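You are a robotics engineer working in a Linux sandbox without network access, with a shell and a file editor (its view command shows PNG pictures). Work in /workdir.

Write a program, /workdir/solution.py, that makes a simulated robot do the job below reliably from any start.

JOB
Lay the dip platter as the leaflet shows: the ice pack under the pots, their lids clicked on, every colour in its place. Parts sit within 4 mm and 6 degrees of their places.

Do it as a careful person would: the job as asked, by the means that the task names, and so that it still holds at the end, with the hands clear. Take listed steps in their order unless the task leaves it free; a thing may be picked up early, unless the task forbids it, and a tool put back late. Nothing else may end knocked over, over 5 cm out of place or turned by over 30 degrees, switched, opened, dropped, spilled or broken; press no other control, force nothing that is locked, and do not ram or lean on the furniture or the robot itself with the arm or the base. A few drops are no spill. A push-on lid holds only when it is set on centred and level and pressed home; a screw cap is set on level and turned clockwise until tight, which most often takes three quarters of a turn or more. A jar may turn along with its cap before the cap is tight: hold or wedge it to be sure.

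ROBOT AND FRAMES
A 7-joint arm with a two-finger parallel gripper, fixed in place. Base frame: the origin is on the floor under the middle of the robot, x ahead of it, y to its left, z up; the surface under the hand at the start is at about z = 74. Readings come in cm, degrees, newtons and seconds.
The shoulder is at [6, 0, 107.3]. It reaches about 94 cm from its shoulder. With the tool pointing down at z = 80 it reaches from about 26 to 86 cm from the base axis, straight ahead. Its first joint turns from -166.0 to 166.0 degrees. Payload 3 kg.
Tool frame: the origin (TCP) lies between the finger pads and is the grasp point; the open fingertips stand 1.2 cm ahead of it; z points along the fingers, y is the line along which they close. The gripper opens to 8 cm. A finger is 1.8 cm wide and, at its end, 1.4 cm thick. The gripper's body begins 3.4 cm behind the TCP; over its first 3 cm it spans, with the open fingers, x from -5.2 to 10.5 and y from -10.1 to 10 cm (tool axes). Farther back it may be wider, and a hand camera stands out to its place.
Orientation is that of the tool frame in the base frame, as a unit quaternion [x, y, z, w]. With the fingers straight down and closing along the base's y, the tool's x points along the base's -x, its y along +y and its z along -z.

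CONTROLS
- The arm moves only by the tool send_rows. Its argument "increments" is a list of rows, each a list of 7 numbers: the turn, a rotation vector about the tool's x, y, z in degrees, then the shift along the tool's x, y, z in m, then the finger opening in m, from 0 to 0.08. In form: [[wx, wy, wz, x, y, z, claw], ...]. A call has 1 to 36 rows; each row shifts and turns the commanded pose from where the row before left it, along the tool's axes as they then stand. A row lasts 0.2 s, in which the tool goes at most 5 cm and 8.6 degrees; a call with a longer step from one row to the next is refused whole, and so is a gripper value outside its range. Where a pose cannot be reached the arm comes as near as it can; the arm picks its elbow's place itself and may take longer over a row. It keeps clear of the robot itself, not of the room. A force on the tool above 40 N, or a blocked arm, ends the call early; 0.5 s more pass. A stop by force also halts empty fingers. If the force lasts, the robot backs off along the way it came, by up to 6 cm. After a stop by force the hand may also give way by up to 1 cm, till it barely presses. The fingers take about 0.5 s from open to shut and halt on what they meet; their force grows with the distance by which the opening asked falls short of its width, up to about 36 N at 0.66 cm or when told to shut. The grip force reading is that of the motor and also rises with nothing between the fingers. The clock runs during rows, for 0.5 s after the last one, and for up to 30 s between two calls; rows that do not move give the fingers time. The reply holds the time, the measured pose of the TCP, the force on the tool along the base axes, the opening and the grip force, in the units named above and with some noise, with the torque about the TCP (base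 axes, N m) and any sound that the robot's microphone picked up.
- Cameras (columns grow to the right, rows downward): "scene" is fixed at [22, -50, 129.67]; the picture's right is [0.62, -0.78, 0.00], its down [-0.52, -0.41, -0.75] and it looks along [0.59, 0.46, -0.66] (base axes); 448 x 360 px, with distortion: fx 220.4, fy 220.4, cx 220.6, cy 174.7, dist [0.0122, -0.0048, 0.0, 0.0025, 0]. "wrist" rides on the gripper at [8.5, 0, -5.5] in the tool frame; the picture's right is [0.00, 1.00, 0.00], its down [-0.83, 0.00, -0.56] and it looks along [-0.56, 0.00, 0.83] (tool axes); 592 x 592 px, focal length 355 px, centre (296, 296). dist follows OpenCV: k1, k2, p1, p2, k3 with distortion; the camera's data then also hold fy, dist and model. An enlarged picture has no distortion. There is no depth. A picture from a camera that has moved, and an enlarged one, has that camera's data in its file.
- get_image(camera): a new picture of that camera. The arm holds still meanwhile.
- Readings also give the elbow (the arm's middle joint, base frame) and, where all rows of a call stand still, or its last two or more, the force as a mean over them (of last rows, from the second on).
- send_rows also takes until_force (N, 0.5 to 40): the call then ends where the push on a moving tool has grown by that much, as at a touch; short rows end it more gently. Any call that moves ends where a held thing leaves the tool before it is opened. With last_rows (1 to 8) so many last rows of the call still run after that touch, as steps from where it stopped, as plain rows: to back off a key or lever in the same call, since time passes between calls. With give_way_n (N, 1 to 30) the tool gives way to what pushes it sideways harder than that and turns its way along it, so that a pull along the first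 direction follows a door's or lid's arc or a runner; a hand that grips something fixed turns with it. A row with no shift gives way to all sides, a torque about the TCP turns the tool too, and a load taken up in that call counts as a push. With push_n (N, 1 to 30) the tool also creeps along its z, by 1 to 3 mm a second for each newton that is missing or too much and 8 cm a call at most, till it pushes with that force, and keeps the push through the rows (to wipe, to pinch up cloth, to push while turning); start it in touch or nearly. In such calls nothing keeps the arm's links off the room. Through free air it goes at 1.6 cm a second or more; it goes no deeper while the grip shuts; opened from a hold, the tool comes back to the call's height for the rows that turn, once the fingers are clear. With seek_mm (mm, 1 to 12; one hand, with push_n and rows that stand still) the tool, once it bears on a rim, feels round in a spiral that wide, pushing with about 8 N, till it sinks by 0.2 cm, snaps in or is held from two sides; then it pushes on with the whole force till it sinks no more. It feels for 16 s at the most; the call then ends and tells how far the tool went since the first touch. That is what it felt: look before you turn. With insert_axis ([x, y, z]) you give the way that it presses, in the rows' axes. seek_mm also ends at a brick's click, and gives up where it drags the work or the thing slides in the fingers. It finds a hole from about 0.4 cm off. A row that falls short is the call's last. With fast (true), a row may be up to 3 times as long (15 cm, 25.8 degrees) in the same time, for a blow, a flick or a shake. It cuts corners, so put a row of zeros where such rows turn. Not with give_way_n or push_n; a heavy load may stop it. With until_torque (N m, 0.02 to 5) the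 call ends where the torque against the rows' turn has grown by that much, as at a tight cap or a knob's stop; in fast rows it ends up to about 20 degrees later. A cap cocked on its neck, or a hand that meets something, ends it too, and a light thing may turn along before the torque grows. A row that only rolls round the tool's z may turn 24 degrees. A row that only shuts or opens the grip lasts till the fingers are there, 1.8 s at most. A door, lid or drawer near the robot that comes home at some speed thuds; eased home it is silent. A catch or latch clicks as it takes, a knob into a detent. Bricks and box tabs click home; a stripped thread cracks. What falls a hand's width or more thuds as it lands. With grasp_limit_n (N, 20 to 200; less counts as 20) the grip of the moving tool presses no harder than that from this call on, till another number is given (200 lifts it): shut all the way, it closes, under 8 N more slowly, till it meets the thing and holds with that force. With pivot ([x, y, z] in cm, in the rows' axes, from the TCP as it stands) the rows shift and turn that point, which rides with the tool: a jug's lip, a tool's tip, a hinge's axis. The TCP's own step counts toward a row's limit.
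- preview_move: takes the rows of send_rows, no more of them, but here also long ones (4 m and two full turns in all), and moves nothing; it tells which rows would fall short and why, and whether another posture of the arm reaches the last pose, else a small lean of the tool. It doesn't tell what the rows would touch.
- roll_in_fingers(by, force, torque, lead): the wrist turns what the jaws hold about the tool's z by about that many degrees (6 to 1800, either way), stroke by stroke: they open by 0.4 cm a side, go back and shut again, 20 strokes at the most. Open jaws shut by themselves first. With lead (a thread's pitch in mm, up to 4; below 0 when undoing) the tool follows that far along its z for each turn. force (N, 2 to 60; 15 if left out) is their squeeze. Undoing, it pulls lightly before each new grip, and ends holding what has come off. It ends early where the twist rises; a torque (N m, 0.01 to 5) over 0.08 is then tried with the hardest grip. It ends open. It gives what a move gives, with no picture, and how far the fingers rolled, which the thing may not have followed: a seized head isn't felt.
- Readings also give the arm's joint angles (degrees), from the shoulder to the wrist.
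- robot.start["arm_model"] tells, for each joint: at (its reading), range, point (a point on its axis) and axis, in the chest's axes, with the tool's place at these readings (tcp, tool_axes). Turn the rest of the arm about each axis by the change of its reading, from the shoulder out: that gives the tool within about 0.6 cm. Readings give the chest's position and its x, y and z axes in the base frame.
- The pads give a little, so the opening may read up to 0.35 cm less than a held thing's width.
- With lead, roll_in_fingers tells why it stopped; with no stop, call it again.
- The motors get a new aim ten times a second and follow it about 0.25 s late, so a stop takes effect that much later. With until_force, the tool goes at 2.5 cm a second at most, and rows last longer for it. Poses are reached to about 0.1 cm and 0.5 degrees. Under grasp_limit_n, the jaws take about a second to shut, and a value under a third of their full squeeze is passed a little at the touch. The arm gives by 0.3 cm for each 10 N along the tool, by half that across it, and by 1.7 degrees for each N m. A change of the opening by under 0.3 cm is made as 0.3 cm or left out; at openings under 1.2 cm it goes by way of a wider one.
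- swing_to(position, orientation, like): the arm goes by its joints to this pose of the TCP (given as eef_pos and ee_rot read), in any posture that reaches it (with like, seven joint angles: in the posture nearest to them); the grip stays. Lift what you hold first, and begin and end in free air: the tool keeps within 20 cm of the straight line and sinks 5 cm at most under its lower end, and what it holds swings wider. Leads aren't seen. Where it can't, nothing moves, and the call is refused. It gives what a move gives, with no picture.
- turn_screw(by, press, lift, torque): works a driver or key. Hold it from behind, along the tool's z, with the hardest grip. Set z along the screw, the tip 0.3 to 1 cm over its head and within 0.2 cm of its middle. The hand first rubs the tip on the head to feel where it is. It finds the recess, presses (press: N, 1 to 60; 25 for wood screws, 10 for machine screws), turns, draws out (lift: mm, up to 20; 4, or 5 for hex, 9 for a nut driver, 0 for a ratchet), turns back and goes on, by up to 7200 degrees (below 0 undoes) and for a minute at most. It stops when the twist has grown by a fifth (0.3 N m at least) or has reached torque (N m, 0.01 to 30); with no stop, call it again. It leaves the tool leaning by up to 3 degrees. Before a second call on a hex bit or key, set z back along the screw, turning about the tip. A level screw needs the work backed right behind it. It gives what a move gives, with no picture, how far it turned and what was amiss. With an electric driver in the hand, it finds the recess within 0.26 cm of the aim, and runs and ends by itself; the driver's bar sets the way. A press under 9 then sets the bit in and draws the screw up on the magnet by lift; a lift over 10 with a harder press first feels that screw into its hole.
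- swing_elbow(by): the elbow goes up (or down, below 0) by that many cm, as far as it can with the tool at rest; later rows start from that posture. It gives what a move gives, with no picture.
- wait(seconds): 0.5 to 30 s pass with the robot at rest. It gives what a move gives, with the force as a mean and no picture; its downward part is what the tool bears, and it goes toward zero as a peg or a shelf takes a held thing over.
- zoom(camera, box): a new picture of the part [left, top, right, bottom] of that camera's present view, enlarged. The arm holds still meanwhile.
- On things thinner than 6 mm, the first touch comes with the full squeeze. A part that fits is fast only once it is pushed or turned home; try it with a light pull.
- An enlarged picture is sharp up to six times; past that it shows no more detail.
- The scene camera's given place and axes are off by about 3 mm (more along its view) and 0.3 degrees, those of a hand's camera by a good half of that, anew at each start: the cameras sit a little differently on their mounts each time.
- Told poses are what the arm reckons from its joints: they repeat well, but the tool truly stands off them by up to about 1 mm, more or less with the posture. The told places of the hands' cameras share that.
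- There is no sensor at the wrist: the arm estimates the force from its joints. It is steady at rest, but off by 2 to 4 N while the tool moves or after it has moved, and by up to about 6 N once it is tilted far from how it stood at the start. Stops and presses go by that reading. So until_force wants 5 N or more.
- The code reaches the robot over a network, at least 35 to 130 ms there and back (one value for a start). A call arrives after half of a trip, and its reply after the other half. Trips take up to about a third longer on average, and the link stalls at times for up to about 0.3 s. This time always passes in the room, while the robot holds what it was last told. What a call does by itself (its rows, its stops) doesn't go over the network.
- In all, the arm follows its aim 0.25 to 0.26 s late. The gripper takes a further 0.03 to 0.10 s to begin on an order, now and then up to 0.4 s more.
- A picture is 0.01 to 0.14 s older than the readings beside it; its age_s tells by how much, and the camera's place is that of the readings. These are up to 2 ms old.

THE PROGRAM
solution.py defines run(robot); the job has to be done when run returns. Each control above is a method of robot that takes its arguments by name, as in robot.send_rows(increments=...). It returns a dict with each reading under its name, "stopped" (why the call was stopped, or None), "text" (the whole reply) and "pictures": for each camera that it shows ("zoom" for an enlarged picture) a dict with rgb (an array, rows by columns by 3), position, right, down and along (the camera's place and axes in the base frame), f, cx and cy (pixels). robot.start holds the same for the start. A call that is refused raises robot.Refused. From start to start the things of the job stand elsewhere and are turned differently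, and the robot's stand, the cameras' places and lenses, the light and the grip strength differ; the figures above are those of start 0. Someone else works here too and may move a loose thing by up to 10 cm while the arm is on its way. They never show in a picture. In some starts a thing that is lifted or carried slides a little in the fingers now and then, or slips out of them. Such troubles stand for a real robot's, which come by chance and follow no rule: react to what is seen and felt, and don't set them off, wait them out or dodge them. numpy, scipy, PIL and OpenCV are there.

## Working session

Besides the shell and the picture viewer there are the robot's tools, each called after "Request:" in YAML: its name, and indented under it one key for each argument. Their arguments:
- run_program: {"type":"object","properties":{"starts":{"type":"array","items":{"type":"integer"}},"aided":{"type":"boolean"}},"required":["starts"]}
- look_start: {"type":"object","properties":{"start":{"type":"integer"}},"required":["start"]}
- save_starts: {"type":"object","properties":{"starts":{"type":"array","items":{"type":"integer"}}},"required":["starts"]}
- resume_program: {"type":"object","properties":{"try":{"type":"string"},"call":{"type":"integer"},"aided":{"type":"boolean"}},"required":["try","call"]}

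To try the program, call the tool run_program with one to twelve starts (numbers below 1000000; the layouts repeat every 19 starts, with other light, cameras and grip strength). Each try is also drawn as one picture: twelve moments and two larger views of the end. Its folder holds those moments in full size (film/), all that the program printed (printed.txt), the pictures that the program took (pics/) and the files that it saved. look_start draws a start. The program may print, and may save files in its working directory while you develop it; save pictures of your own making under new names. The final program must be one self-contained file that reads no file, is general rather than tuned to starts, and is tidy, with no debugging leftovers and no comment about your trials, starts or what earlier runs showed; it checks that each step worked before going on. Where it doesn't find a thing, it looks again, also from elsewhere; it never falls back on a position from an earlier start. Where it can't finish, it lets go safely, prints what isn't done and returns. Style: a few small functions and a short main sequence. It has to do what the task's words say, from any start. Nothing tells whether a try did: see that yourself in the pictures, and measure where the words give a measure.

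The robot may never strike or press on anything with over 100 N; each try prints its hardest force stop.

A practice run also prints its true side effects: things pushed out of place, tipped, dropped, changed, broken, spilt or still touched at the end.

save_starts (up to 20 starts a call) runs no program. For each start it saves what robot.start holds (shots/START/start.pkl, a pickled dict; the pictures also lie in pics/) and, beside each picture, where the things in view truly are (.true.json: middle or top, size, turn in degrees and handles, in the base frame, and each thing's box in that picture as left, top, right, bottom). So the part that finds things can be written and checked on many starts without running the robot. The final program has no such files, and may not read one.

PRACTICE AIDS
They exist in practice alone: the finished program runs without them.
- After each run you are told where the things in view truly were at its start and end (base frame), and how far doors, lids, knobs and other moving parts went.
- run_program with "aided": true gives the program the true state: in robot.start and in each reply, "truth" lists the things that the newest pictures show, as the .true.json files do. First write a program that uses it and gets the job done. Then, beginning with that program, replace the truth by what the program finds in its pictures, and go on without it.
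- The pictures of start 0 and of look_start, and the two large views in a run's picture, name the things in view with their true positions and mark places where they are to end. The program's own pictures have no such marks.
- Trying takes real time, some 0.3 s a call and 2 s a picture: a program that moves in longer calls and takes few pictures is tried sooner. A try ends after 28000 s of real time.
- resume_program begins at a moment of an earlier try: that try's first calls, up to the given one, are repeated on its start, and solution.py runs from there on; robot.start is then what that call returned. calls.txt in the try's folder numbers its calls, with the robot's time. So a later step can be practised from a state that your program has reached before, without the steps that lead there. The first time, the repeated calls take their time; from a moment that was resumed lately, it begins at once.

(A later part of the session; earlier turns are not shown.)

```bash
cd /workdir && cat src/30_vision.py src/40_world.py
```

```text
# ---------------------------------------------------------------- pictures

RANDOM = np.random.default_rng(0)
MODEL_ERROR = 0.06      # how true the models' edges are, in cm


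def camera_of(picture):
    return pose(picture["position"], np.column_stack([picture[key] for key in ("right", "down", "along")]))


class View:
    """A picture of the hand's camera, with the camera's pose and the hand that shows in it."""

    def __init__(self, picture, camera, tool, opening, gain=1):
        self.rgb, self.glare = cv2.GaussianBlur(picture["rgb"] * np.float32(gain), (0, 0), 0.8), 255 * np.float32(np.min(gain))
        self.focal, self.centre = picture["f"], np.array([picture["cx"], picture["cy"]]) - 0.5
        self.camera, self.hand = camera, Thing("hand", fingers_shape(round(opening, 1)), tool)
        self.fresh = np.ones(self.rgb.shape[:2], bool)      # where edges are not accounted for

    def project(self, points):
        local = carry(inv(self.camera), points)
        return self.centre + self.focal * local[..., :2] / np.maximum(local[..., 2:], 0.01)

    def read(self, image, pixels):
        """The image's values at these pixels; zero outside it."""
        u, v = np.moveaxis(np.clip(pixels + 0.5, 0, np.array(image.shape[1::-1]) - 1).astype(int), -1, 0)
        return image[v, u]

    def hidden(self, points, things, margin=0.12):
        hidden = np.zeros(len(points), bool)
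        for thing in things:
            back = inv(thing.pose)
            hidden |= thing.shape.hides(carry(back, self.camera[:3, 3]), carry(back, points), margin)
        return hidden

    def since(self, before, ground):
        """The same view with what an earlier one from that place shows too blanked out: its edges, its wood and its white."""
        square = self.camera[:3, 3] + self.camera[:3, 2] * (ground - self.camera[2, 3]) / self.camera[2, 2] + 8 * circle(4)
        warp = cv2.getPerspectiveTransform(np.float32(before.project(square)), np.float32(self.project(square)))
        old, seen = (cv2.warpPerspective(image, warp, self.free.shape[::-1]) for image in (before.detail, np.uint8(before.free)))
        high, low = cv2.dilate(old, np.ones((5, 5))), cv2.erode(old, np.ones((5, 5)))
        differs = (np.maximum(self.detail - high, low - self.detail) - 0.1 * (high - low)).max(2) > 0.02
        new = (cv2.blur(np.float32(differs), (7, 7)) > 0.12) | (seen == 0)
        view = copy(self)
        view.fresh = new | ((high - low).max(2) < 0.05)
        view.colours = self.colours & (new[..., None] | [name not in ("wood", "white") for name in COLOURS])
        return view

    def without(self, known, covered):
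        """The same view with the edges of the known things and what is behind them blanked out, and the covered things wholly."""
        fresh, depth = np.uint8(self.fresh), np.full((148, 148), 1000.0)
        for thing in known:
            points, ways, _, _ = edges_in_view(self, thing, [])
            cv2.polylines(fresh, self.project(points[:, None] + 0.5 * np.stack([ways, -ways], 1)).round().astype(np.int32), False, 0, 4)
            points = carry(thing.pose, thing.shape.surface[::2])
            cells = np.clip(self.project(points) * 148 / self.free.shape[::-1], 0, 147).astype(int)
            np.minimum.at(depth, (cells[:, 1], cells[:, 0]), norm(points - self.camera[:3, 3], axis=1))
        free = self.free.astype(np.uint8)
        for thing in covered:
            points = carry(thing.pose, thing.shape.surface[::7])
            points = points[carry(inv(self.camera), points)[:, 2] > 2]
            if len(points):
                cv2.fillConvexPoly(free, cv2.convexHull(self.project(points).astype(np.int32)), 0)
        view = copy(self)
        view.free, view.fresh, view.grain, view.colours = free > 0, fresh > 0, self.grain * fresh, self.colours
        view.depth = free * cv2.resize(cv2.morphologyEx(depth, cv2.MORPH_OPEN, np.ones((3, 3))), free.shape[::-1], interpolation=cv2.INTER_NEAREST)
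        return view

    @cached_property
    def free(self):
        """Where the picture shows something other than the fingers."""
        size = self.rgb.shape[1::-1]
        pixels = grid((0, 0, 1), (size[0], size[1], 1), (148, 148, 1))
        far = carry(self.camera, 30 * (pixels - (*self.centre, 0)) / (self.focal, self.focal, 1))
        free = np.pad(~self.hidden(far, [self.hand]).reshape(148, 148)[1:-1, 1:-1], 1)
        return cv2.resize(free.astype(np.uint8), size, interpolation=cv2.INTER_NEAREST) > 0

    @cached_property
    def depth(self):
        """How far one sees at each pixel, at the most."""
        return 1000.0 * self.free

    @cached_property
    def detail(self):
        """The picture without light and shade."""
        shaded = np.log(self.rgb + 10)
        return shaded - cv2.GaussianBlur(shaded, (0, 0), 4)

    @cached_property
    def grain(self):
        """The way of the edges around each pixel, as a complex number of twice its angle."""
        slope = (cv2.Sobel(self.rgb, -1, 0, 1) - 1j * cv2.Sobel(self.rgb, -1, 1, 0)) / 8
        square = (slope ** 2).sum(2)
        real, imaginary, power = (cv2.GaussianBlur(part, (0, 0), 2.0) for part in (square.real, square.imag, (abs(slope) ** 2).sum(2)))
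        return (real + 1j * imaginary) / (power + 15)

    @cached_property
    def colours(self):
        """For each pixel and each of COLOURS, whether the pixel has it."""
        hue, saturation, value = np.split(cv2.cvtColor(np.minimum(self.rgb, self.glare), cv2.COLOR_RGB2HSV), 3, axis=2)
        saturation += 0.25 * (saturation > 0.15) * (np.median(self.rgb, 2, keepdims=True) > self.glare)      # glare washes colours out
        middle, wide, least, most, dark = np.array(list(COLOURS.values()), np.float32).T
        return (abs((hue - middle + 180) % 360 - 180) <= wide) & (least <= saturation) & (saturation <= most) & (value >= dark)


def colour_share(skin, poses, views):
    """For each pose, the share of the skin that shows in its own colour."""
    points, normals, colour = np.hsplit(skin, [3, 6])
    good, seen = 0, 0.2 * len(points)
    for view in views:
        eyes = np.einsum("ni,nij->nj", view.camera[:3, 3] - poses[:, :3, 3], poses[:, :3, :3])
        pixels = view.project(points @ poses[:, :3, :3].transpose(0, 2, 1) + poses[:, None, :3, 3])
        shows = (view.read(view.depth, pixels) > norm(eyes[:, None] - points, axis=2) - 1.5) & (eyes @ normals.T >= dot(points, normals))
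        matches = view.read(view.colours, pixels)[:, np.arange(len(points)), colour[:, 0].astype(int)]
        good, seen = good + (shows & matches).sum(1), seen + shows.sum(1)
    return good / seen


def edge_share(shape, poses, views):
    """For each pose, how well the pictures' edges run along the shape's."""
    chosen = np.linspace(0, len(shape.edges) - 1, 110).astype(int)
    good, seen = 0, 15
    for view in views:
        eyes = np.einsum("ni,nij->nj", view.camera[:3, 3] - poses[:, :3, 3], poses[:, :3, :3])
        points, ways, shows, _ = shape.outline(eyes, chosen)
        pixels, ahead = (view.project(p @ poses[:, :3, :3].transpose(0, 2, 1) + poses[:, None, :3, 3]) for p in (points, points + 0.05 * ways))
        shows &= view.read(view.depth, pixels) > norm(eyes[:, None] - points, axis=2) - 1.5
        way = unit(ahead - pixels) @ (1, -1j)
        good, seen = good + (shows * (view.read(view.grain, pixels) * way ** 2).real).sum(1), seen + shows.sum(1)
    return good / seen


def scatter(poses, spread, count):
    """So many poses strewn around the given ones."""
    poses = np.array(poses)[np.arange(count) % len(poses)]
    steps = RANDOM.normal(size=(count, 6)) * spread
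    poses[:, :3, 3] += steps[:, :3]
    poses[:, :3, :3] = turn(steps[:, 3:]) @ poses[:, :3, :3]
    return poses


def likely_poses(shape, guesses, views, spread, relief=None):
    """Climbs from the best of many guessed poses to the few that suit the pictures best; they rest on the relief."""
    def resting(poses):
        if relief:
            poses[:, 2, 3] += relief.rise(poses, feelers)[:, 0]
        return poses

    def contrast(poses):
        perched = np.clip((poses @ middle)[:, 2, 3] - relief.ground - 4, 0, 5) if relief else 0
        return colour_share(shape.skin, poses, views) * (1 - 0.6 * colour_share(shape.halo, poses, views)) * (1 - 0.1 * perched)

    def merit(poses):
        return contrast(poses) * (0.3 + edge_share(shape, poses, views))

    middle, feelers = pose(shape.surface.mean(0)), RANDOM.choice(shape.surface, 70)
    shares = np.concatenate([contrast(resting(part)) for part in np.array_split(guesses, len(guesses) // 5000 + 1)])
    poses = guesses[np.argsort(-shares)[:min(12000, 1500 + (shares > 0.6 * shares.max()).sum())]]
    merits = np.concatenate([merit(part) for part in np.array_split(poses, 4)])
    for keep, scale in (200, 1.0), (120, 0.8), (80, 0.6), (60, 0.4), (50, 0.3), (40, 0.2):
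        best = np.argsort(-merits)[:keep]
        tried = np.concatenate([poses[best], resting(scatter(poses[best] @ middle, scale * spread, 9 * keep) @ inv(middle))])
        merits = merit(tried).reshape(10, keep)
        poses, merits = tried[merits.argmax(0) * keep + np.arange(keep)], merits.max(0)
    distinct = []
    for at in poses[np.argsort(-merits)]:
        if all(gap(at @ middle, other @ middle)[0] > 0.8 for other in distinct):
            distinct.append(at)
    return distinct[:5]


def edges_in_view(view, thing, others):
    """The thing's edge points that the view shows, their ways along and out, and their share of all that face it."""
    eye, axes = carry(inv(thing.pose), view.camera[:3, 3]), thing.pose[:3, :3]
    points, ways, facing, outward = thing.shape.outline(eye)
    facing &= ~thing.shape.hides(eye, points, -0.05)
    points = carry(thing.pose, points)
    shows = facing & (abs(view.project(points) / view.rgb.shape[1::-1] - 0.5) < 0.49).all(1)
    shows[shows] = ~view.hidden(points[shows], others) & view.read(view.fresh, view.project(points[shows]))
    return points[shows], ways[shows] @ axes.T, outward[shows] @ axes.T, shows.sum() / max(facing.sum(), 1)


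def edge_marks(view, thing, others, frame, reach):
    """For the thing's edge points in view: how a step in frame moves them across the edge (pixels),
    and the offsets and strengths of the nearby edges in the picture."""
    points, ways, outward, _ = edges_in_view(view, thing, others)
    if not len(points):
        return np.zeros((0, 14))
    pixels = view.project(points)
    along = unit(view.project(points + 0.01 * ways) - pixels)
    across = along[:, ::-1] * (1, -1)
    side = np.sign(dot(view.project(points + 0.01 * outward) - pixels, across))[:, None]
    by_shift = np.column_stack([dot(view.project(points + 0.01 * axis) - pixels, across) / 0.01 for axis in frame[:3, :3].T])
    by_turn = np.radians(np.cross(carry(inv(frame), points), by_shift))
    span = min(reach * norm(by_shift, axis=1).mean(), 40) + 3
    offsets = np.arange(-span, span, 0.34)
    strip = (pixels[:, None] + offsets[:, None] * across[:, None]).astype(np.float32)
    profile = sum(cv2.remap(view.rgb, strip + np.float32(k * along[:, None]), None, cv2.INTER_CUBIC, borderMode=cv2.BORDER_REPLICATE) for k in (-2, 0, 2)) / 3
    slope = norm(profile[:, 4:] - profile[:, :-4], axis=2)
    peaks = (slope[:, 1:-1] * (slope[:, 1:-1] >= slope[:, 2:]) * (slope[:, 1:-1] > slope[:, :-2])) ** 2
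    peaks *= view.read(view.fresh, strip[:, 3:-3]) / (peaks + 60)
    if thing.shape.plain:
        own = view.colours[..., int(thing.shape.skin[0, 6])]
        inside, outside = (view.read(own, strip[:, 3:-3] + k * (side * across)[:, None]) for k in (-2.5, 2.5))
        bounding = peaks * (inside & ~outside)
        peaks = np.where(bounding.max(1, keepdims=True) > 0.3, np.maximum(bounding, 0.15 * peaks), peaks)
    strongest = np.argsort(-peaks, axis=1)[:, :4]
    blur = np.maximum(MODEL_ERROR * norm(by_shift, axis=1, keepdims=True), 1)
    return np.hstack([np.hstack([by_shift, by_turn, offsets[3:-3][strongest]]) / blur, np.take_along_axis(peaks, strongest, 1)])


def best_step(marks, spread, so_far, starts, widest):
    """The step that lays most edge points on edges of the picture, and the share that then lie on one;
    in that share, few edges that run one way count as much as many that run another."""
    moves, offsets, strengths = np.hsplit(marks, [6, 10])
    steps = RANDOM.normal(size=(starts, 6)) * spread * np.linspace(0, 1, starts)[:, None]
    for width in np.geomspace(widest, 1.0, 9):
        miss = offsets - (steps @ moves.T)[..., None]
        near = strengths * np.exp(-0.5 * (miss / width) ** 2)
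        total = near.sum(2) + 0.1
        stiffness = (moves.T * (1 - 0.1 / total)[:, None]) @ moves + np.diag((2 * width / spread) ** 2)
        pull = ((near * miss).sum(2) / total) @ moves - (steps + so_far) * (2 * width / spread) ** 2
        steps += np.linalg.solve(stiffness, pull[..., None])[..., 0]
    best = np.argmax(np.log(total).sum(1) - 2 * (((steps + so_far) / spread) ** 2).sum(1))
    ways = unit(moves[:, :3])
    weights = dot(ways @ inv(ways.T @ ways + (4 + len(ways) / 12) * np.eye(3)), ways)
    return steps[best], near[best].max(1) @ weights / max(weights.sum(), 1.6)


def fit(thing, views, others, spread, frame=None):
    """The thing's pose near the present one that suits the pictures' edges best, and how well.
    spread is how far it may be off, in the axes of frame."""
    frame = pose(thing.pose[:3, 3]) if frame is None else frame
    spread, total = np.array(spread, float), np.zeros(6)
    moved = Thing(thing.name, thing.shape, thing.pose)
    reach = 2.5 * spread[:3].max() + 4 * np.radians(spread[3:].max())
    for scale, starts, widest in (1, 120, 4.0), (0.25, 1, 2.0), (0.1, 1, 1.2):
        marks = np.vstack([edge_marks(view, moved, others + [view.hand] * (thing.name != "fingers"), frame, scale * reach) for view in views])
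        if len(marks) < 8:
            return thing.pose, 0.0
        step, share = best_step(marks, spread, total, starts, widest)
        total += step
        moved.pose = frame @ nudged(pose(), total) @ inv(frame) @ thing.pose
    return moved.pose, share


# ---------------------------------------------------------------- what is known of the table

class Relief:
    """How high the things stand, as maps in which they are grown sideways by each of MARGINS."""
    MARGINS, CELL = (0, 0.1, 0.3, 0.6, 1.4), 0.1
    CORNER, SIZE = np.array([-50, -65]), np.array([900, 1300])

    def __init__(self, station, things):
        self.back, self.ground = inv(station), station[2, 3]
        points = carry(self.back, np.vstack([carry(thing.pose, thing.shape.surface) for thing in things]))
        heights = np.zeros(self.SIZE, np.float32)
        np.maximum.at(heights, self.cells(points), points[:, 2].astype(np.float32))
        heights = cv2.morphologyEx(heights, cv2.MORPH_CLOSE, np.ones((3, 3)))
        brushes = [cv2.getStructuringElement(cv2.MORPH_ELLIPSE, (round(2 * margin / self.CELL) + 1,) * 2) for margin in self.MARGINS]
        self.maps = np.dstack([cv2.dilate(heights, brush) for brush in brushes])

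    def cells(self, points):
        return tuple(np.moveaxis(np.clip((points[..., :2] - self.CORNER) / self.CELL + 0.5, 0, self.SIZE - 1).astype(int), -1, 0))

    def rise(self, poses, points):
        """How far each pose must rise for its points to clear everything, for each margin."""
        poses = (self.back @ poses).astype(np.float32)
        points = np.float32(points) @ poses[:, :3, :3].transpose(0, 2, 1) + poses[:, None, :3, 3]
        return (self.maps[self.cells(points)] - points[..., 2:]).max(1)


def strewn(station, low, high, count, rest=flat()):
    """Guessed poses all over a region of the table."""
    poses = np.tile(rest, (count, 1, 1))
    poses[:, :3, :3] = turn(np.outer(RANDOM.uniform(0, 360, count), EZ)) @ poses[:, :3, :3]
    poses[:, :2, 3] += RANDOM.uniform(low, high, (count, 2))
    return station @ poses


def judged(thing, at, views, others, spread):
    """The fitted pose near at, and how surely the thing is there."""
    at, share = fit(Thing(thing.name, thing.shape, at), views, others, spread)
    return at, share * min(1, 0.5 + colour_share(thing.shape.skin, at[None], views)[0])


def best_pose(thing, guesses, views, others, relief=None):
    """The pose near any of the guesses that suits the pictures best, and how surely."""
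    wobble = thing.kind.wobble
    found = []
    for at in likely_poses(thing.shape, guesses, views, np.array([1, 1, 0.4, wobble, wobble, 6]), relief):
        found.append(judged(thing, at, views, others, (0.6, 0.6, 0.3, 0.3 + wobble, 0.3 + wobble, 3)))
    return max(found, key=lambda pair: pair[1])


class Table:
    """The things on the table, where they were last seen."""
    SURE = 0.36

    def __init__(self):
        self.boards, self.platter = Thing("boards", boards_shape()), Thing("platter", platter_shape())
        self.leaflet, self.parts = Thing("leaflet", leaflet_shape()), make_parts()
        self.loose = sum(self.parts.values(), [])
        self.things = [self.boards, self.platter, self.leaflet, *self.loose]
        self.first_views, self.first_finds = [], []     # how it all looked at the start

    def others(self, *without):
        return [thing for thing in self.things if thing.pose is not None and thing not in without]

    def relief(self, *without):
        return Relief(self.boards.pose, self.others(*without))

    def floor_under(self, points):
        """The height of the table, the board or the platter's floor there."""
        table, raised = self.boards.pose[2, 3], False
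        for thing in [thing for thing in (self.boards, self.platter) if thing.pose is not None]:
            inside = carry(inv(thing.pose), np.atleast_2d(points) * (1, 1, 0) + (table + 0.4) * EZ)
            raised |= thing.shape.hides(inside, inside, 0)
        return table + 0.8 * raised

    def guesses(self, thing):
        """Lots of guessed poses, in a batch for each way that the thing can lie."""
        station = self.boards.pose
        if thing is self.platter:
            yield scatter([station], (5, 5, 0, 0, 0, 12), 5000)
        elif thing is self.leaflet:
            yield scatter([station @ pose((15, 0, 0.1), turn(-60 * EY))], (4, 7, 0, 0, 0, 10), 5000)
        else:
            middle = pose(thing.shape.surface.mean(0))
            for rest, tumble in [(rest, 0) for rest in thing.kind.rests] + [(thing.kind.rests[-1], 1)]:
                poses = scatter(strewn(station, (-42, -46), (22, 46), 90000, rest @ middle), tumble * np.array([0, 0, 0, 30, 30, 0]), 90000)
                if thing.pose is not None:
                    poses[::2, :2, 3] = (thing.pose @ middle)[:2, 3] + RANDOM.normal(size=(45000, 2)) * RANDOM.choice((2.5, 7, 7), (45000, 1))
                yield poses @ inv(middle)

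    def search(self, thing, views):
        """Looks for the thing in its stands and in its place, then all over these views."""
        def rank(find):
            at, sure = find
            return sure - 0.12 * sum(gap(at, doubt)[0] < 2 for doubt in thing.doubts) - min(0.002 * gap(at, self.at_rest(thing, at)[0])[1], 0.06)

        def news(view):
            for old in self.first_views:
                if thing in self.loose and (gap(old.camera, view.camera) < 2).all():
                    return view.since(old.without([], [find for find in self.first_finds if find.name == thing.name]), self.boards.pose[2, 3] + 1)
            return view

        others = self.others(thing, *thing.riders)
        blanked = [news(view).without(others, [other for other in others if other is self.leaflet or other.name == thing.name]) for view in views]
        homes = [self.boards.pose @ seat for seat in thing.kind.seats] + ([thing.goal, thing.pose] if thing.base else [])
        found = [(at, sure + 0.05) for at, sure in (judged(thing, home, blanked, others, (0.3, 0.3, 0.1, 1, 1, 2)) for home in homes)]
        for guesses in self.guesses(thing):
            if max(map(rank, found), default=0) < (0.8 if self.first_views else 0.62):
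                found.append(best_pose(thing, guesses, blanked, others, thing in self.loose and self.relief(thing, *thing.riders)))
        return any(self.settle(thing, at, views) for at, sure in sorted(found, key=rank, reverse=True) if sure > self.SURE + 0.1)

    def confirm(self, thing, views, spread=0.35):
        """Whether the thing is about where it was; refines its pose."""
        tilt = 1 + thing.kind.wobble / 2
        at, sure = judged(thing, thing.pose, views, self.others(thing), (spread, spread, spread, tilt, tilt, 8 * spread))
        return sure > self.SURE and self.settle(thing, at, views)

    def at_rest(self, thing, at):
        """The nearest pose in which the thing lies level on the ground, and the least height at which it may be as it is."""
        rest = max((rest @ twin for rest, twin in product(thing.kind.rests, thing.kind.twins)), key=lambda rest: at[2, :3] @ rest[2, :3])
        middle, points = pose(carry(at, thing.shape.surface.mean(0))), carry(at, thing.shape.surface[::5])
        floors = self.floor_under(points) if thing.kind.grips else np.full(len(points), self.boards.pose[2, 3])
        level = nudged(middle, np.r_[0, 0, 0, np.degrees(np.cross(at[:3, :3] @ rest[2, :3], EZ))]) @ inv(middle) @ at
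        level[2, 3] = np.median(floors) + rest[2, 3]
        return level, at[2, 3] + (floors - points[:, 2]).max()

    def settle(self, thing, at, views):
        """Takes the thing to stand in its stand or lie level on what is under it, unless the pictures speak against that.
        False if it would hang in the air."""
        middle = pose(thing.shape.surface.mean(0))
        sight = (views[-1].camera - at @ middle)[:3, 3]
        level, lowest = self.at_rest(thing, at)
        options = [(shifted(at, sight / sight[2] * max(0, lowest - at[2, 3])), thing.kind.wobble / 3 + 0.1, 1.5, 0)]
        for height in [level[2, 3]] + ([thing.goal[2, 3]] if thing.base and gap(at, thing.goal)[0] < 4 else []):
            start = shifted(level, (height - level[2, 3]) * EZ)
            sink = ((start - at) @ middle)[2, 3]
            if gap(start, at)[1] < 14 and abs(sink) < 1.3:
                options.append((shifted(start, sight * (1, 1, 0) / sight[2] * sink), 0.01, 1.5, 0.12))
        for seat in (self.boards.pose @ seat for seat in thing.kind.seats):
            if gap(seat @ middle, at @ middle)[0] < 2:
                known = thing.pose is not None and gap(thing.pose, seat)[0] < 1
                options.append((flat(*seat[:3, 3], yaw_of(thing.pose if known else seat)), 0.01, 0.3, 0.2))
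        others = self.others(thing)
        fitted = [(*judged(thing, start, views, others, (0.2, 0.2, 0.01 + lean / 20, lean, lean, yaw)), bonus) for start, lean, yaw, bonus in options]
        at = max(fitted, key=lambda option: option[1] + option[2])[0]
        if thing.kind.rolls:
            at = at @ middle @ pose(axes=turn(-np.degrees(np.arctan2(at[2, 1], at[2, 2])) * EX)) @ inv(middle)
        if self.relief(thing).rise(at[None], thing.shape.surface[::5])[0, 2] < -0.8:
            return False
        thing.move_to(min((at @ twin for twin in thing.kind.twins), key=lambda at: gap(at, thing.goal)[1]) if thing.base else at)
        return True

    def refresh(self, views, but=None):
        """Brings the poses of the things that these views should show up to date; gives those that are gone."""
        gone = []
        for thing in self.others(self.boards, but):
            if max(edges_in_view(view, thing, [view.hand, *self.others(thing)])[-1] for view in views) > 0.4:
                if not (self.confirm(thing, views) or self.search(thing, views)):
                    gone.append(thing)
        return gone
```

```bash
cd /workdir && cat src/50_arm.py src/60_survey.py
```

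```text
# ---------------------------------------------------------------- the arm

SHOULDER = np.array([6, 0, 107.3])


class Setback(Exception):
    """A step did not work."""


def tool_at(x, y, z, heading, lean_x=0.0, lean_y=0.0):
    return pose((x, y, z), turn((lean_x, lean_y, 0)) @ turn(heading * EZ) @ DOWN)


def wrist_turn(tools):
    """How far the hand is turned from facing away from the robot, and that bearing."""
    bearing = np.degrees(np.arctan2(tools[..., 1, 3], tools[..., 0, 3]))
    heading = np.degrees(np.arctan2(-tools[..., 1, 0] - tools[..., 0, 1], tools[..., 1, 1] - tools[..., 0, 0]))
    return (heading - bearing + 135) % 360 - 135, bearing


def stance(tool):
    """The arguments of tool_at for this pose; between two of them the wrist stays within its range."""
    heading = sum(wrist_turn(tool))
    return np.r_[tool[:3, 3], heading, between(tool_at(0, 0, 0, heading), tool)[3:5]]


def strain(tools):
    """How awkward each pose is for the arm; infinite where it is out of reach."""
    fingers = tools[:, :3, 2]
    flange = tools[:, :3, 3] - 20.7 * fingers - SHOULDER
    reach = np.hypot(dot(flange, fingers), norm(np.cross(flange, fingers), axis=1) - 8.8)
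    lean, (twist, _) = np.degrees(np.arccos(np.clip(-fingers[:, 2], -1, 1))), wrist_turn(tools)
    cost = (lean / 14) ** 2 + (twist / 150) ** 2 + 2 * np.maximum(reach - 68.5, 0)
    return np.where((25 + lean / 4.5 < reach) & (reach < 70.3) & (lean < 58) & (abs(twist - 46) < 146 - lean / 4), cost, np.inf)


def within_reach(tool):
    """The pose, drawn in towards the robot if it is too far off."""
    while np.isinf(strain(tool[None])[0]) and norm(tool[:2, 3]) > 60:
        tool = shifted(tool, -0.5 * unit(tool[:3, 3] * (1, 1, 0)))
    return tool


def hand_points(opening):
    return np.vstack([fingers_shape(round(opening, 1)).surface, palm_shape().surface])


class Arm:
    def __init__(self, robot):
        self.robot, self.opening, self.load, self.heard = robot, 8.0, None, ""
        self.note(robot.start)
        self.aim = self.pose
        self.mount = inv(self.pose) @ camera_of(robot.start["pictures"]["wrist"])
        self.camera_fix, self.gain = pose(), 1.0

    def note(self, reply):
        self.pose = pose(reply["eef_pos"], Rotation.from_quat(reply["ee_rot"]).as_matrix())
        self.width, self.force = reply["width"], np.array(reply["wrist_force"])
        self.heard += str(reply.get("heard") or "")

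    def follow(self, path, **options):
        """Runs through the poses, one to a row. False if a force stopped it."""
        steps = [(between(a, b).reshape(2, 3) @ a[:3, :3]) for a, b in zip([self.aim, *path], path)]
        rows = [[*swing, *shift / 100, self.opening / 100] for shift, swing in steps]
        for first in range(0, len(rows), 36):
            reply = self.robot.send_rows(increments=np.array(rows[first:first + 36]).tolist(), **options)
            self.note(reply)
            self.aim = self.pose if reply["stopped"] or "push_n" in options else path[first:first + 36][-1]
            if self.load and (self.width < 0.5 * self.load.width or "left the tool" in str(reply["stopped"])):
                self.load.part.pose, self.load = self.pose @ self.load.pose, None
                raise Setback("it slipped out of the fingers")
            if reply["stopped"]:
                return False
        return True

    def move(self, goal, step=4.0):
        """Goes straight to goal, easing in and out."""
        a, b = stance(self.aim), stance(goal)
        count = int(1.5 * max(norm(b[:3] - a[:3]) / step, norm(b[3:] - a[3:]) / 7.5)) + 2
        shares = np.linspace(0, 1, count + 1)[1:]
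        if not self.follow([tool_at(*(a + (b - a) * share)) for share in shares ** 2 * (3 - 2 * shares)]):
            raise Setback("the hand met something")
        if (gap(self.pose, goal) > (0.8, 4)).any():
            self.aim = self.pose
            raise Setback("the arm fell short")

    def move_exactly(self, goal):
        self.move(goal, 1.5)
        for _ in range(2):
            if (gap(self.pose, goal) > (0.04, 0.3)).any():
                self.follow([nudged(self.aim, between(self.pose, goal))] * 2)

    def lower(self, depth, step=0.25):
        """Goes down by depth or until it touches; tells how much of the way is left."""
        count, floor = int(depth / step) + 1, self.pose[2, 3] - depth
        self.follow([shifted(self.aim, -depth * (k + 1) / count * EZ) for k in range(count)], until_force=6)
        return self.pose[2, 3] - floor

    def feel_in(self):
        """Feels round for the way down where the held part bears on a rim; tells how far it sank."""
        height = self.pose[2, 3]
        self.follow([self.aim] * 2, push_n=9, seek_mm=4, insert_axis=(-self.aim[2, :3]).tolist())
        return height - self.pose[2, 3]

    def lift(self, height):
        self.move(within_reach(shifted(self.aim, height * EZ)), 1.5)

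    def grip(self, opening, **options):
        self.opening = opening
        self.follow([self.aim], **options)

    def travel(self, goal, relief, floor=6.5):
        """Goes up, across and down to goal, just high enough to clear everything and to keep so far over the table."""
        a, b = stance(self.aim), stance(goal)
        points = hand_points(max(self.width, self.opening))
        if self.load:
            points = np.vstack([points, carry(self.load.pose, self.load.part.shape.surface[::3])])
        way = np.array([tool_at(*at) for at in np.linspace(a, b, 40)])
        height = max((way[:, 2, 3] + relief.rise(way, points)[:, -1]).max() + 1.5, relief.ground + floor - (way[:, 2, :3] @ points.T).min())
        for at in a, b:
            self.move(within_reach(tool_at(*at[:2], max(height, at[2]), *at[3:])))
        if height > b[2]:
            self.move(goal, 2.0)

    def picture(self):
        self.note(self.robot.wait(seconds=0.5))
        self.aim = self.pose
        return self.robot.get_image(camera="wrist")["pictures"]["wrist"]

    def view_of(self, picture):
        camera = camera_of(picture)
        return View(picture, camera @ self.camera_fix, camera @ inv(self.mount), self.width, self.gain)

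    def look(self):
        return self.view_of(self.picture())

    def pose_to_see(self, point, distance, axes):
        """The pose with these axes from which the camera looks at the point."""
        return pose(point - axes @ carry(self.mount, distance * EZ), axes)


# ---------------------------------------------------------------- looking the table over

VANTAGES = [(-24, 24, 36, -25, 0), (-1, 30, 32, -12, 0), (0, 0, 30, -12, 0),      # x, y, distance, lean, heading
            (11, 0, 30, -20, 80), (2, -30, 34, -12, 0), (-21, -28, 36, -25, 0)]


def calibrate(arm, pictures):
    """Corrects the camera's given place by where the fingers show."""
    fixes = []
    for view in map(arm.view_of, pictures):
        seen, _ = fit(Thing("fingers", finger_edges(arm.width), view.hand.pose), [view], [], [0.2] * 3 + [0.1] * 3, view.camera)
        fixes.append(between(pose(), inv(view.camera) @ view.hand.pose @ inv(seen) @ view.camera))
    arm.camera_fix = arm.camera_fix @ nudged(pose(), np.median(fixes, 0))


def find_boards(arm, table):
    """Finds the grey boards from high up, and takes the white balance from them."""
    boards, pictures = table.boards, []
    arm.lift(114 - arm.pose[2, 3])
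    for bearings in (-40, 5, 50), (75, 28, -18, -65):
        for bearing in bearings:
            arm.move(flat(6, yaw=bearing) @ tool_at(44, 0, 116, 0, 0, 8))
            pictures.append(arm.picture())
        calibrate(arm, pictures)
        views = [arm.view_of(picture) for picture in pictures]
        guesses = strewn(flat(z=74), (15, -70), (90, 80), 200000)
        boards.pose, sure = best_pose(boards, guesses[dot(guesses[:, :2, 0], unit(guesses[:, :2, 3])) > 0.6], views, [])
        if sure > 0.45:
            boards.pose = flat(*boards.pose[:3, 3], yaw_of(boards.pose))
            grey = carry(boards.pose, boards.shape.skin[boards.shape.skin[:, 6] == 0, :3])
            samples = [view.read(view.rgb, view.project(grey))[view.read(view.free, view.project(grey))] for view in views]
            arm.gain = BOARD_GREY / np.median(np.vstack(samples), 0)
            return [arm.view_of(picture) for picture in pictures]
    raise Setback("the boards were not found")


def look_from(arm, table, point, distance, lean, heading=0):
    """A view of a point that is given in the boards' frame."""
    station = table.boards.pose
    tool = arm.pose_to_see(carry(station, point), distance, (station @ tool_at(0, 0, 0, heading) @ pose(axes=turn(-lean * EY)))[:3, :3])
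    with suppress(Setback):
        arm.travel(within_reach(tool), table.relief())
    return arm.look()


def survey(arm, table, things, views=()):
    """Finds these things, looking again from other sides for those that do not show."""
    views = list(views)
    for aside in 0, 35, -35:
        arm.grip(8.0)
        new = [look_from(arm, table, (x, y, 2), distance, lean, heading + aside) for x, y, distance, lean, heading in VANTAGES]
        table.boards.pose, _ = fit(table.boards, new[1:], table.others(table.boards), (0.5, 0.5, 0.3, 0.01, 0.01, 0.6))
        things = [thing for thing in things if not table.search(thing, views[-2:] + new)]
        views += new
        if not things:
            return views
    raise Setback(f"the {things[0].name} was not found")


def best_order(view, leaflet, things, spots, size):
    """The things in the order in which their colours show at these spots of the leaflet's drawing."""
    def colour_at(points):
        return view.read(view.rgb, view.project(carry(leaflet.pose, DRAWING + DRAWING_SCALE * points))).mean(0)

    paper = colour_at(np.vstack([grid((-8, y, 0), (8, y, 0), (9, 1, 1)) for y in (-17, 17)]))
    patches = np.float32([[colour_at(spot + grid(-size, size, (7, 7, 1))) / paper for spot in spots]])
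    hue, saturation, _ = cv2.cvtColor(patches, cv2.COLOR_RGB2HSV)[0].T
    known = np.array([list(COLOURS.values())[int(thing.shape.skin[-1, 6])] for thing in things])
    miss = abs(saturation * np.exp(1j * np.radians(hue)) - (known[:, 2:4].mean(1) * np.exp(1j * np.radians(known[:, 0])))[:, None]) ** 2
    order = min(permutations(range(len(things))), key=lambda order: miss[order, range(len(spots))].sum())
    return [things[k] for k in order]


def read_leaflet(arm, table):
    """Gives every part its place, the coloured ones as the leaflet's view from above has them."""
    leaflet, platter, parts = table.leaflet, table.platter, table.parts
    for heading in 0, 20, -20:
        view = look_from(arm, table, carry(inv(table.boards.pose) @ leaflet.pose, DRAWING), 28, 15, heading)
        if table.confirm(leaflet, [view]) or table.search(leaflet, [view]):
            break
    else:
        raise Setback("the leaflet could not be read")
    holes, lanes = grid((0, -8.8, 0), (0, 8.8, 0), (1, 3, 1)), grid((-4.6, -10.56, 0.8), (-4.6, 10.56, 0.8), (1, 5, 1))
    parts["pots"] = best_order(view, leaflet, parts["pots"], holes + 5 * EX, np.array([1, 1, 0]))
    parts["bundles"] = best_order(view, leaflet, parts["bundles"], lanes * (1, 1, 0), np.array([2.5, 1, 0]))
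    holder, = parts["holder"]
    places = {
        "ice": [(platter, flat(5, 0, 0.8))], "holder": [(platter, flat(5, 0, 4))],
        "pots": [(holder, pose(hole - 1.4 * EZ)) for hole in holes], "lids": [(pot, flat(z=4.45)) for pot in parts["pots"]],
        "spoons": [(holder, flat(0, y, -1.4)) for y in (4.4, -4.4)], "dividers": [(platter, flat(-4.6, y, 0.8, 90)) for y in SLOTS],
        "bundles": [(platter, pose(lane)) for lane in lanes],
    }
    for sort in parts:
        for part, (base, place) in zip(parts[sort], places[sort]):
            part.base, part.place = base, place
            base.fitting.append(part)
```

```bash
cd /workdir && cat src/70_plan.py
```

```text
# ---------------------------------------------------------------- choosing a grasp

PLAYS = {2: -1, 1: 0, 0.5: 3, 0.25: 12}              # how much wider than the part the fingers open, and its drawback
TIGHTNESS = np.array([np.inf, 12, 6, 2.5, 0.8, 0])   # the drawback of clearing none, one or more of the margins
TIPS = flat(z=-1.2)                                  # the tool as seen from the fingertips
DETOUR = 14                                          # that of putting a part down for a new grasp


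@dataclass
class Load:
    """A part and how it is held, or is to be held."""
    part: Thing
    pose: np.ndarray          # in the tool's frame
    width: float
    opening: float
    twin: np.ndarray          # how it is turned at its goal
    spot: np.ndarray = None   # where it is put down, if not in its place
    aside: bool = False       # whether it is only moved out of the way
    cost: float = 0.0
    view: View = None         # how it looked in the fingers at that pose

    @property
    def grasp(self):
        return self.part.pose @ inv(self.pose)

    @property
    def target(self):
        return (self.part.goal if self.spot is None else self.spot) @ self.twin @ inv(self.pose)

    def lowest(self, relief):
        """The target, raised as far as the fingers need to open there."""
        return shifted(self.target, max(0, relief.rise(self.target[None], hand_points(self.width + 0.6))[0, 1] + 0.05) * EZ)


@lru_cache(None)
def grasps_of(part):
    """The tool's poses, in the part's frame, that hold it without hitting it; their widths and drawbacks."""
    found = []
    for (core, line, width, drawback), angle, side in product(part.kind.grips, np.arange(0, 360, 7.5), (-1, 1)):
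        fingers = turn(angle * line) @ unit(np.cross(line, EX if abs(line[0]) < 0.5 else EY))
        grasp = pose(core - 0.6 * fingers, np.column_stack([np.cross(side * line, fingers), side * line, fingers]))
        points = carry(grasp, hand_points(width + 0.6)[::2])
        if not part.shape.hides(points, points, 0.12).any():
            found.append((grasp, width, drawback - part.kind.grips[0][3]))
    return [np.array(column) for column in zip(*found)]


def costs_at(tools, relief, openings, slack=0.0):
    """For each pose of the tool, how awkward and how tight it is there; it may stay higher by slack."""
    poses, (openings, slack) = tools.reshape(-1, 4, 4), (np.broadcast_to(each, tools.shape[:-2]).ravel() for each in (openings, slack))
    costs = np.where(openings <= 8, strain(poses), np.inf)
    for opening in np.unique(openings):
        chosen = np.flatnonzero(np.isfinite(costs) & (openings == opening))
        for some in np.array_split(chosen, len(chosen) // 200 + 1):
            excess = relief.rise(poses[some], hand_points(opening)) + 0.08 - slack[some, None]
            costs[some] += TIGHTNESS[(excess < 0).sum(1)] + 8 * np.clip(excess[:, 1] + 1, 0, slack[some])
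    return costs.reshape(tools.shape[:-2])


def spots_for(table, part):
    """Where the part may be put down for a while: the spot, its turns there, how far it may drop, the drawback."""
    station, others, detour = table.boards.pose, table.others(part), DETOUR * (1 + 2 * part.detours)
    seats = [station @ seat for seat in part.kind.seats]
    free = [seat for seat in seats if all(gap(seat, other.pose)[0] > 2 for other in table.others())]
    turns = np.array(ALL_TURNS)
    spots = [(seat, turns[::3] if part.kind.feels else np.array(part.kind.twins), 0, detour) for seat in free]
    bare = np.array([station @ pose(place) for place in grid((-31, -36, 0), (-20, 36, 0), (5, 25, 1))])
    room = np.vstack([radius * circle(24) for radius in np.linspace(0, 5 + np.ptp(part.shape.surface, axis=0).max() / 2, 7)])
    crowded, distance = Relief(station, others).rise(bare, room)[:, -1], norm(bare[:, :2, 3], axis=1)
    spot = bare[np.argmin(norm(bare[:, :2, 3] - part.pose[:2, 3], axis=1) + 100 * crowded + 10 * np.maximum(50 - distance, 0))]
    as_it_is = shifted(part.pose, -top_of(part, part.pose) * (1, 1, 0) - carry(part.pose, part.shape.surface)[:, 2].min() * EZ)
    askew = 9 * (1 - turns[:, 0, 0]) / len(part.kind.twins)
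    for stand, cost in [*zip(part.kind.stands, askew + np.c_[0, 4, 16, 16].T), (as_it_is, 40)]:
        spots.append((spot, turns @ stand, is_thin(part, stand), detour + (detour + 11) * bool(seats) + cost))
    return spots


def top_of(part, at):
    """The point on top of the part's middle or broad end, if it lay at this pose."""
    points = carry(at, part.shape.surface)
    middle = (carry(at, part.kind.broad) if part.kind.broad else points.mean(0))[:2]
    return np.append(middle, points[norm(points[:, :2] - middle, axis=1) < 1.5, 2].max())


def is_thin(part, at):
    """Whether it lies so flat that the fingertips meet the ground before they are well round it."""
    return np.ptp(carry(at, part.shape.surface)[:, 2]) < 1.2


def plan_for(table, part, tool, aside=False, ignore=None, inertia=0.3):
    """The best grasp that takes the part to its place, or to a free spot if that is much easier; or None.
    inertia is the drawback of turning the tool."""
    grasps, widths, drawbacks = grasps_of(part)
    twins, relief = np.array(part.kind.twins), table.relief(part, ignore)
    tools = part.pose @ twins[:, None] @ grasps
    plays, spare = list(PLAYS)[not part.misses:], abs(tools[..., 2, :3]) @ (0.9, 0, 0.6) + 0.05      # how much higher the pads still catch it
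    for slack in is_thin(part, part.pose) * spare, spare:
        picks = np.array([costs_at(tools, relief, widths + play, slack) + PLAYS[play] for play in plays])
        if np.isfinite(picks).any():
            break
    picks += sum(8 * np.exp(-norm(tools - miss, axis=(2, 3)) ** 2) for miss in part.misses)
    picks = (picks + inertia * norm(tools[..., :3, :3] - tool[:3, :3], axis=(2, 3)) + drawbacks).reshape(-1, len(grasps))
    usable = np.flatnonzero(np.isfinite(picks.min(0)))
    best, lowest = None, np.inf
    for spot, turns, drop, cost in [(None, twins, part.kind.drop, 0)] * (not aside) + spots_for(table, part):
        if picks.min() + np.min(cost) < lowest:
            puts = costs_at((part.goal if spot is None else spot) @ turns[:, None] @ grasps[usable], relief, widths[usable] + 0.6, drop)
            puts += np.reshape(cost, (-1, 1))
            totals = picks.min(0)[usable] + puts.min(0)
            k, grasp = totals.argmin(), usable[totals.argmin()]
            play, twin = divmod(picks[:, grasp].argmin(), len(twins))
            if totals[k] < lowest:
                lowest, opening = totals[k], widths[grasp] + plays[play]
                at = shifted(tools[twin, grasp], np.clip(relief.rise(tools[twin, [grasp]], hand_points(opening))[0, 0], 0, slack[twin, grasp]) * EZ)
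                best = Load(part, inv(at) @ part.pose, widths[grasp], opening, turns[puts[:, k].argmin()] @ inv(twins[twin]), spot, aside, lowest)
    return best


def next_load(table, waiting, tool):
    """The plan for an easy one of these parts; if none can be grasped, for a loose one that is in the way; or None."""
    loads = []
    for load in filter(None, (plan_for(table, part, tool) for part in waiting)):
        loads.append(load)
        if load.cost < 10:
            break
    if loads:
        return min(loads, key=lambda load: load.cost)
    for part, other in product(waiting, table.loose):
        if other is not part and not other.laid and gap(part.pose, other.pose)[0] < 16 and plan_for(table, part, tool, ignore=other):
            if load := plan_for(table, other, tool, aside=True):
                return load
    return None


def tips_on(part, relief, tool, stroke):
    """The best pose for the nearly shut fingertips on top of the part and all along the stroke, and its drawback."""
    top, shifts = top_of(part, part.pose), [0 * EZ, *0.6 * circle(6 * np.any(stroke))]
    choices = list(product(shifts, range(0, 360, 15), (0, -15, 15)))
    tools = np.array([flat(*top + shift, yaw_of(part.pose) + yaw) @ tool_at(0, 0, 0, 0, 0, lean) @ TIPS for shift, yaw, lean in choices])
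    costs = costs_at(np.array([tools, pose(stroke * np.ones(3)) @ tools]), relief, 1.0, 0.4).mean(0)
    costs += 0.3 * norm(tools - tool, axis=(1, 2)) + [abs(lean) + 15 * norm(shift) for shift, _, lean in choices]
    return tools[costs.argmin()], costs.min()


def freeing_stroke(table, part, tool):
    """The way to slide a part to where it can be grasped, or else nearest to its place."""
    start, relief, options = part.pose, table.relief(part), []
    for stroke in np.vstack([far * circle(8, yaw_of(table.platter.pose)) for far in (0.7, 1.8, 3.5, 6.5)]):
        path = np.array([shifted(start, share * stroke) for share in np.linspace(0, 1, 12)])
        rises = relief.rise(path, part.shape.surface[::3])[:, 0]
        if rises.max() < max(rises[0], 0) + 0.3 and np.isfinite(tips_on(part, relief, tool, stroke)[1]):
            part.pose = table.at_rest(part, path[-1])[0]
            load = plan_for(table, part, tool)
            options.append((load.cost + norm(stroke) if load else 1000 + gap(part.pose, part.goal)[0], stroke))
            part.pose = start
    if not options:
        raise Setback("the fingers cannot get at it")
    return min(options, key=lambda option: option[0])[1]
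```

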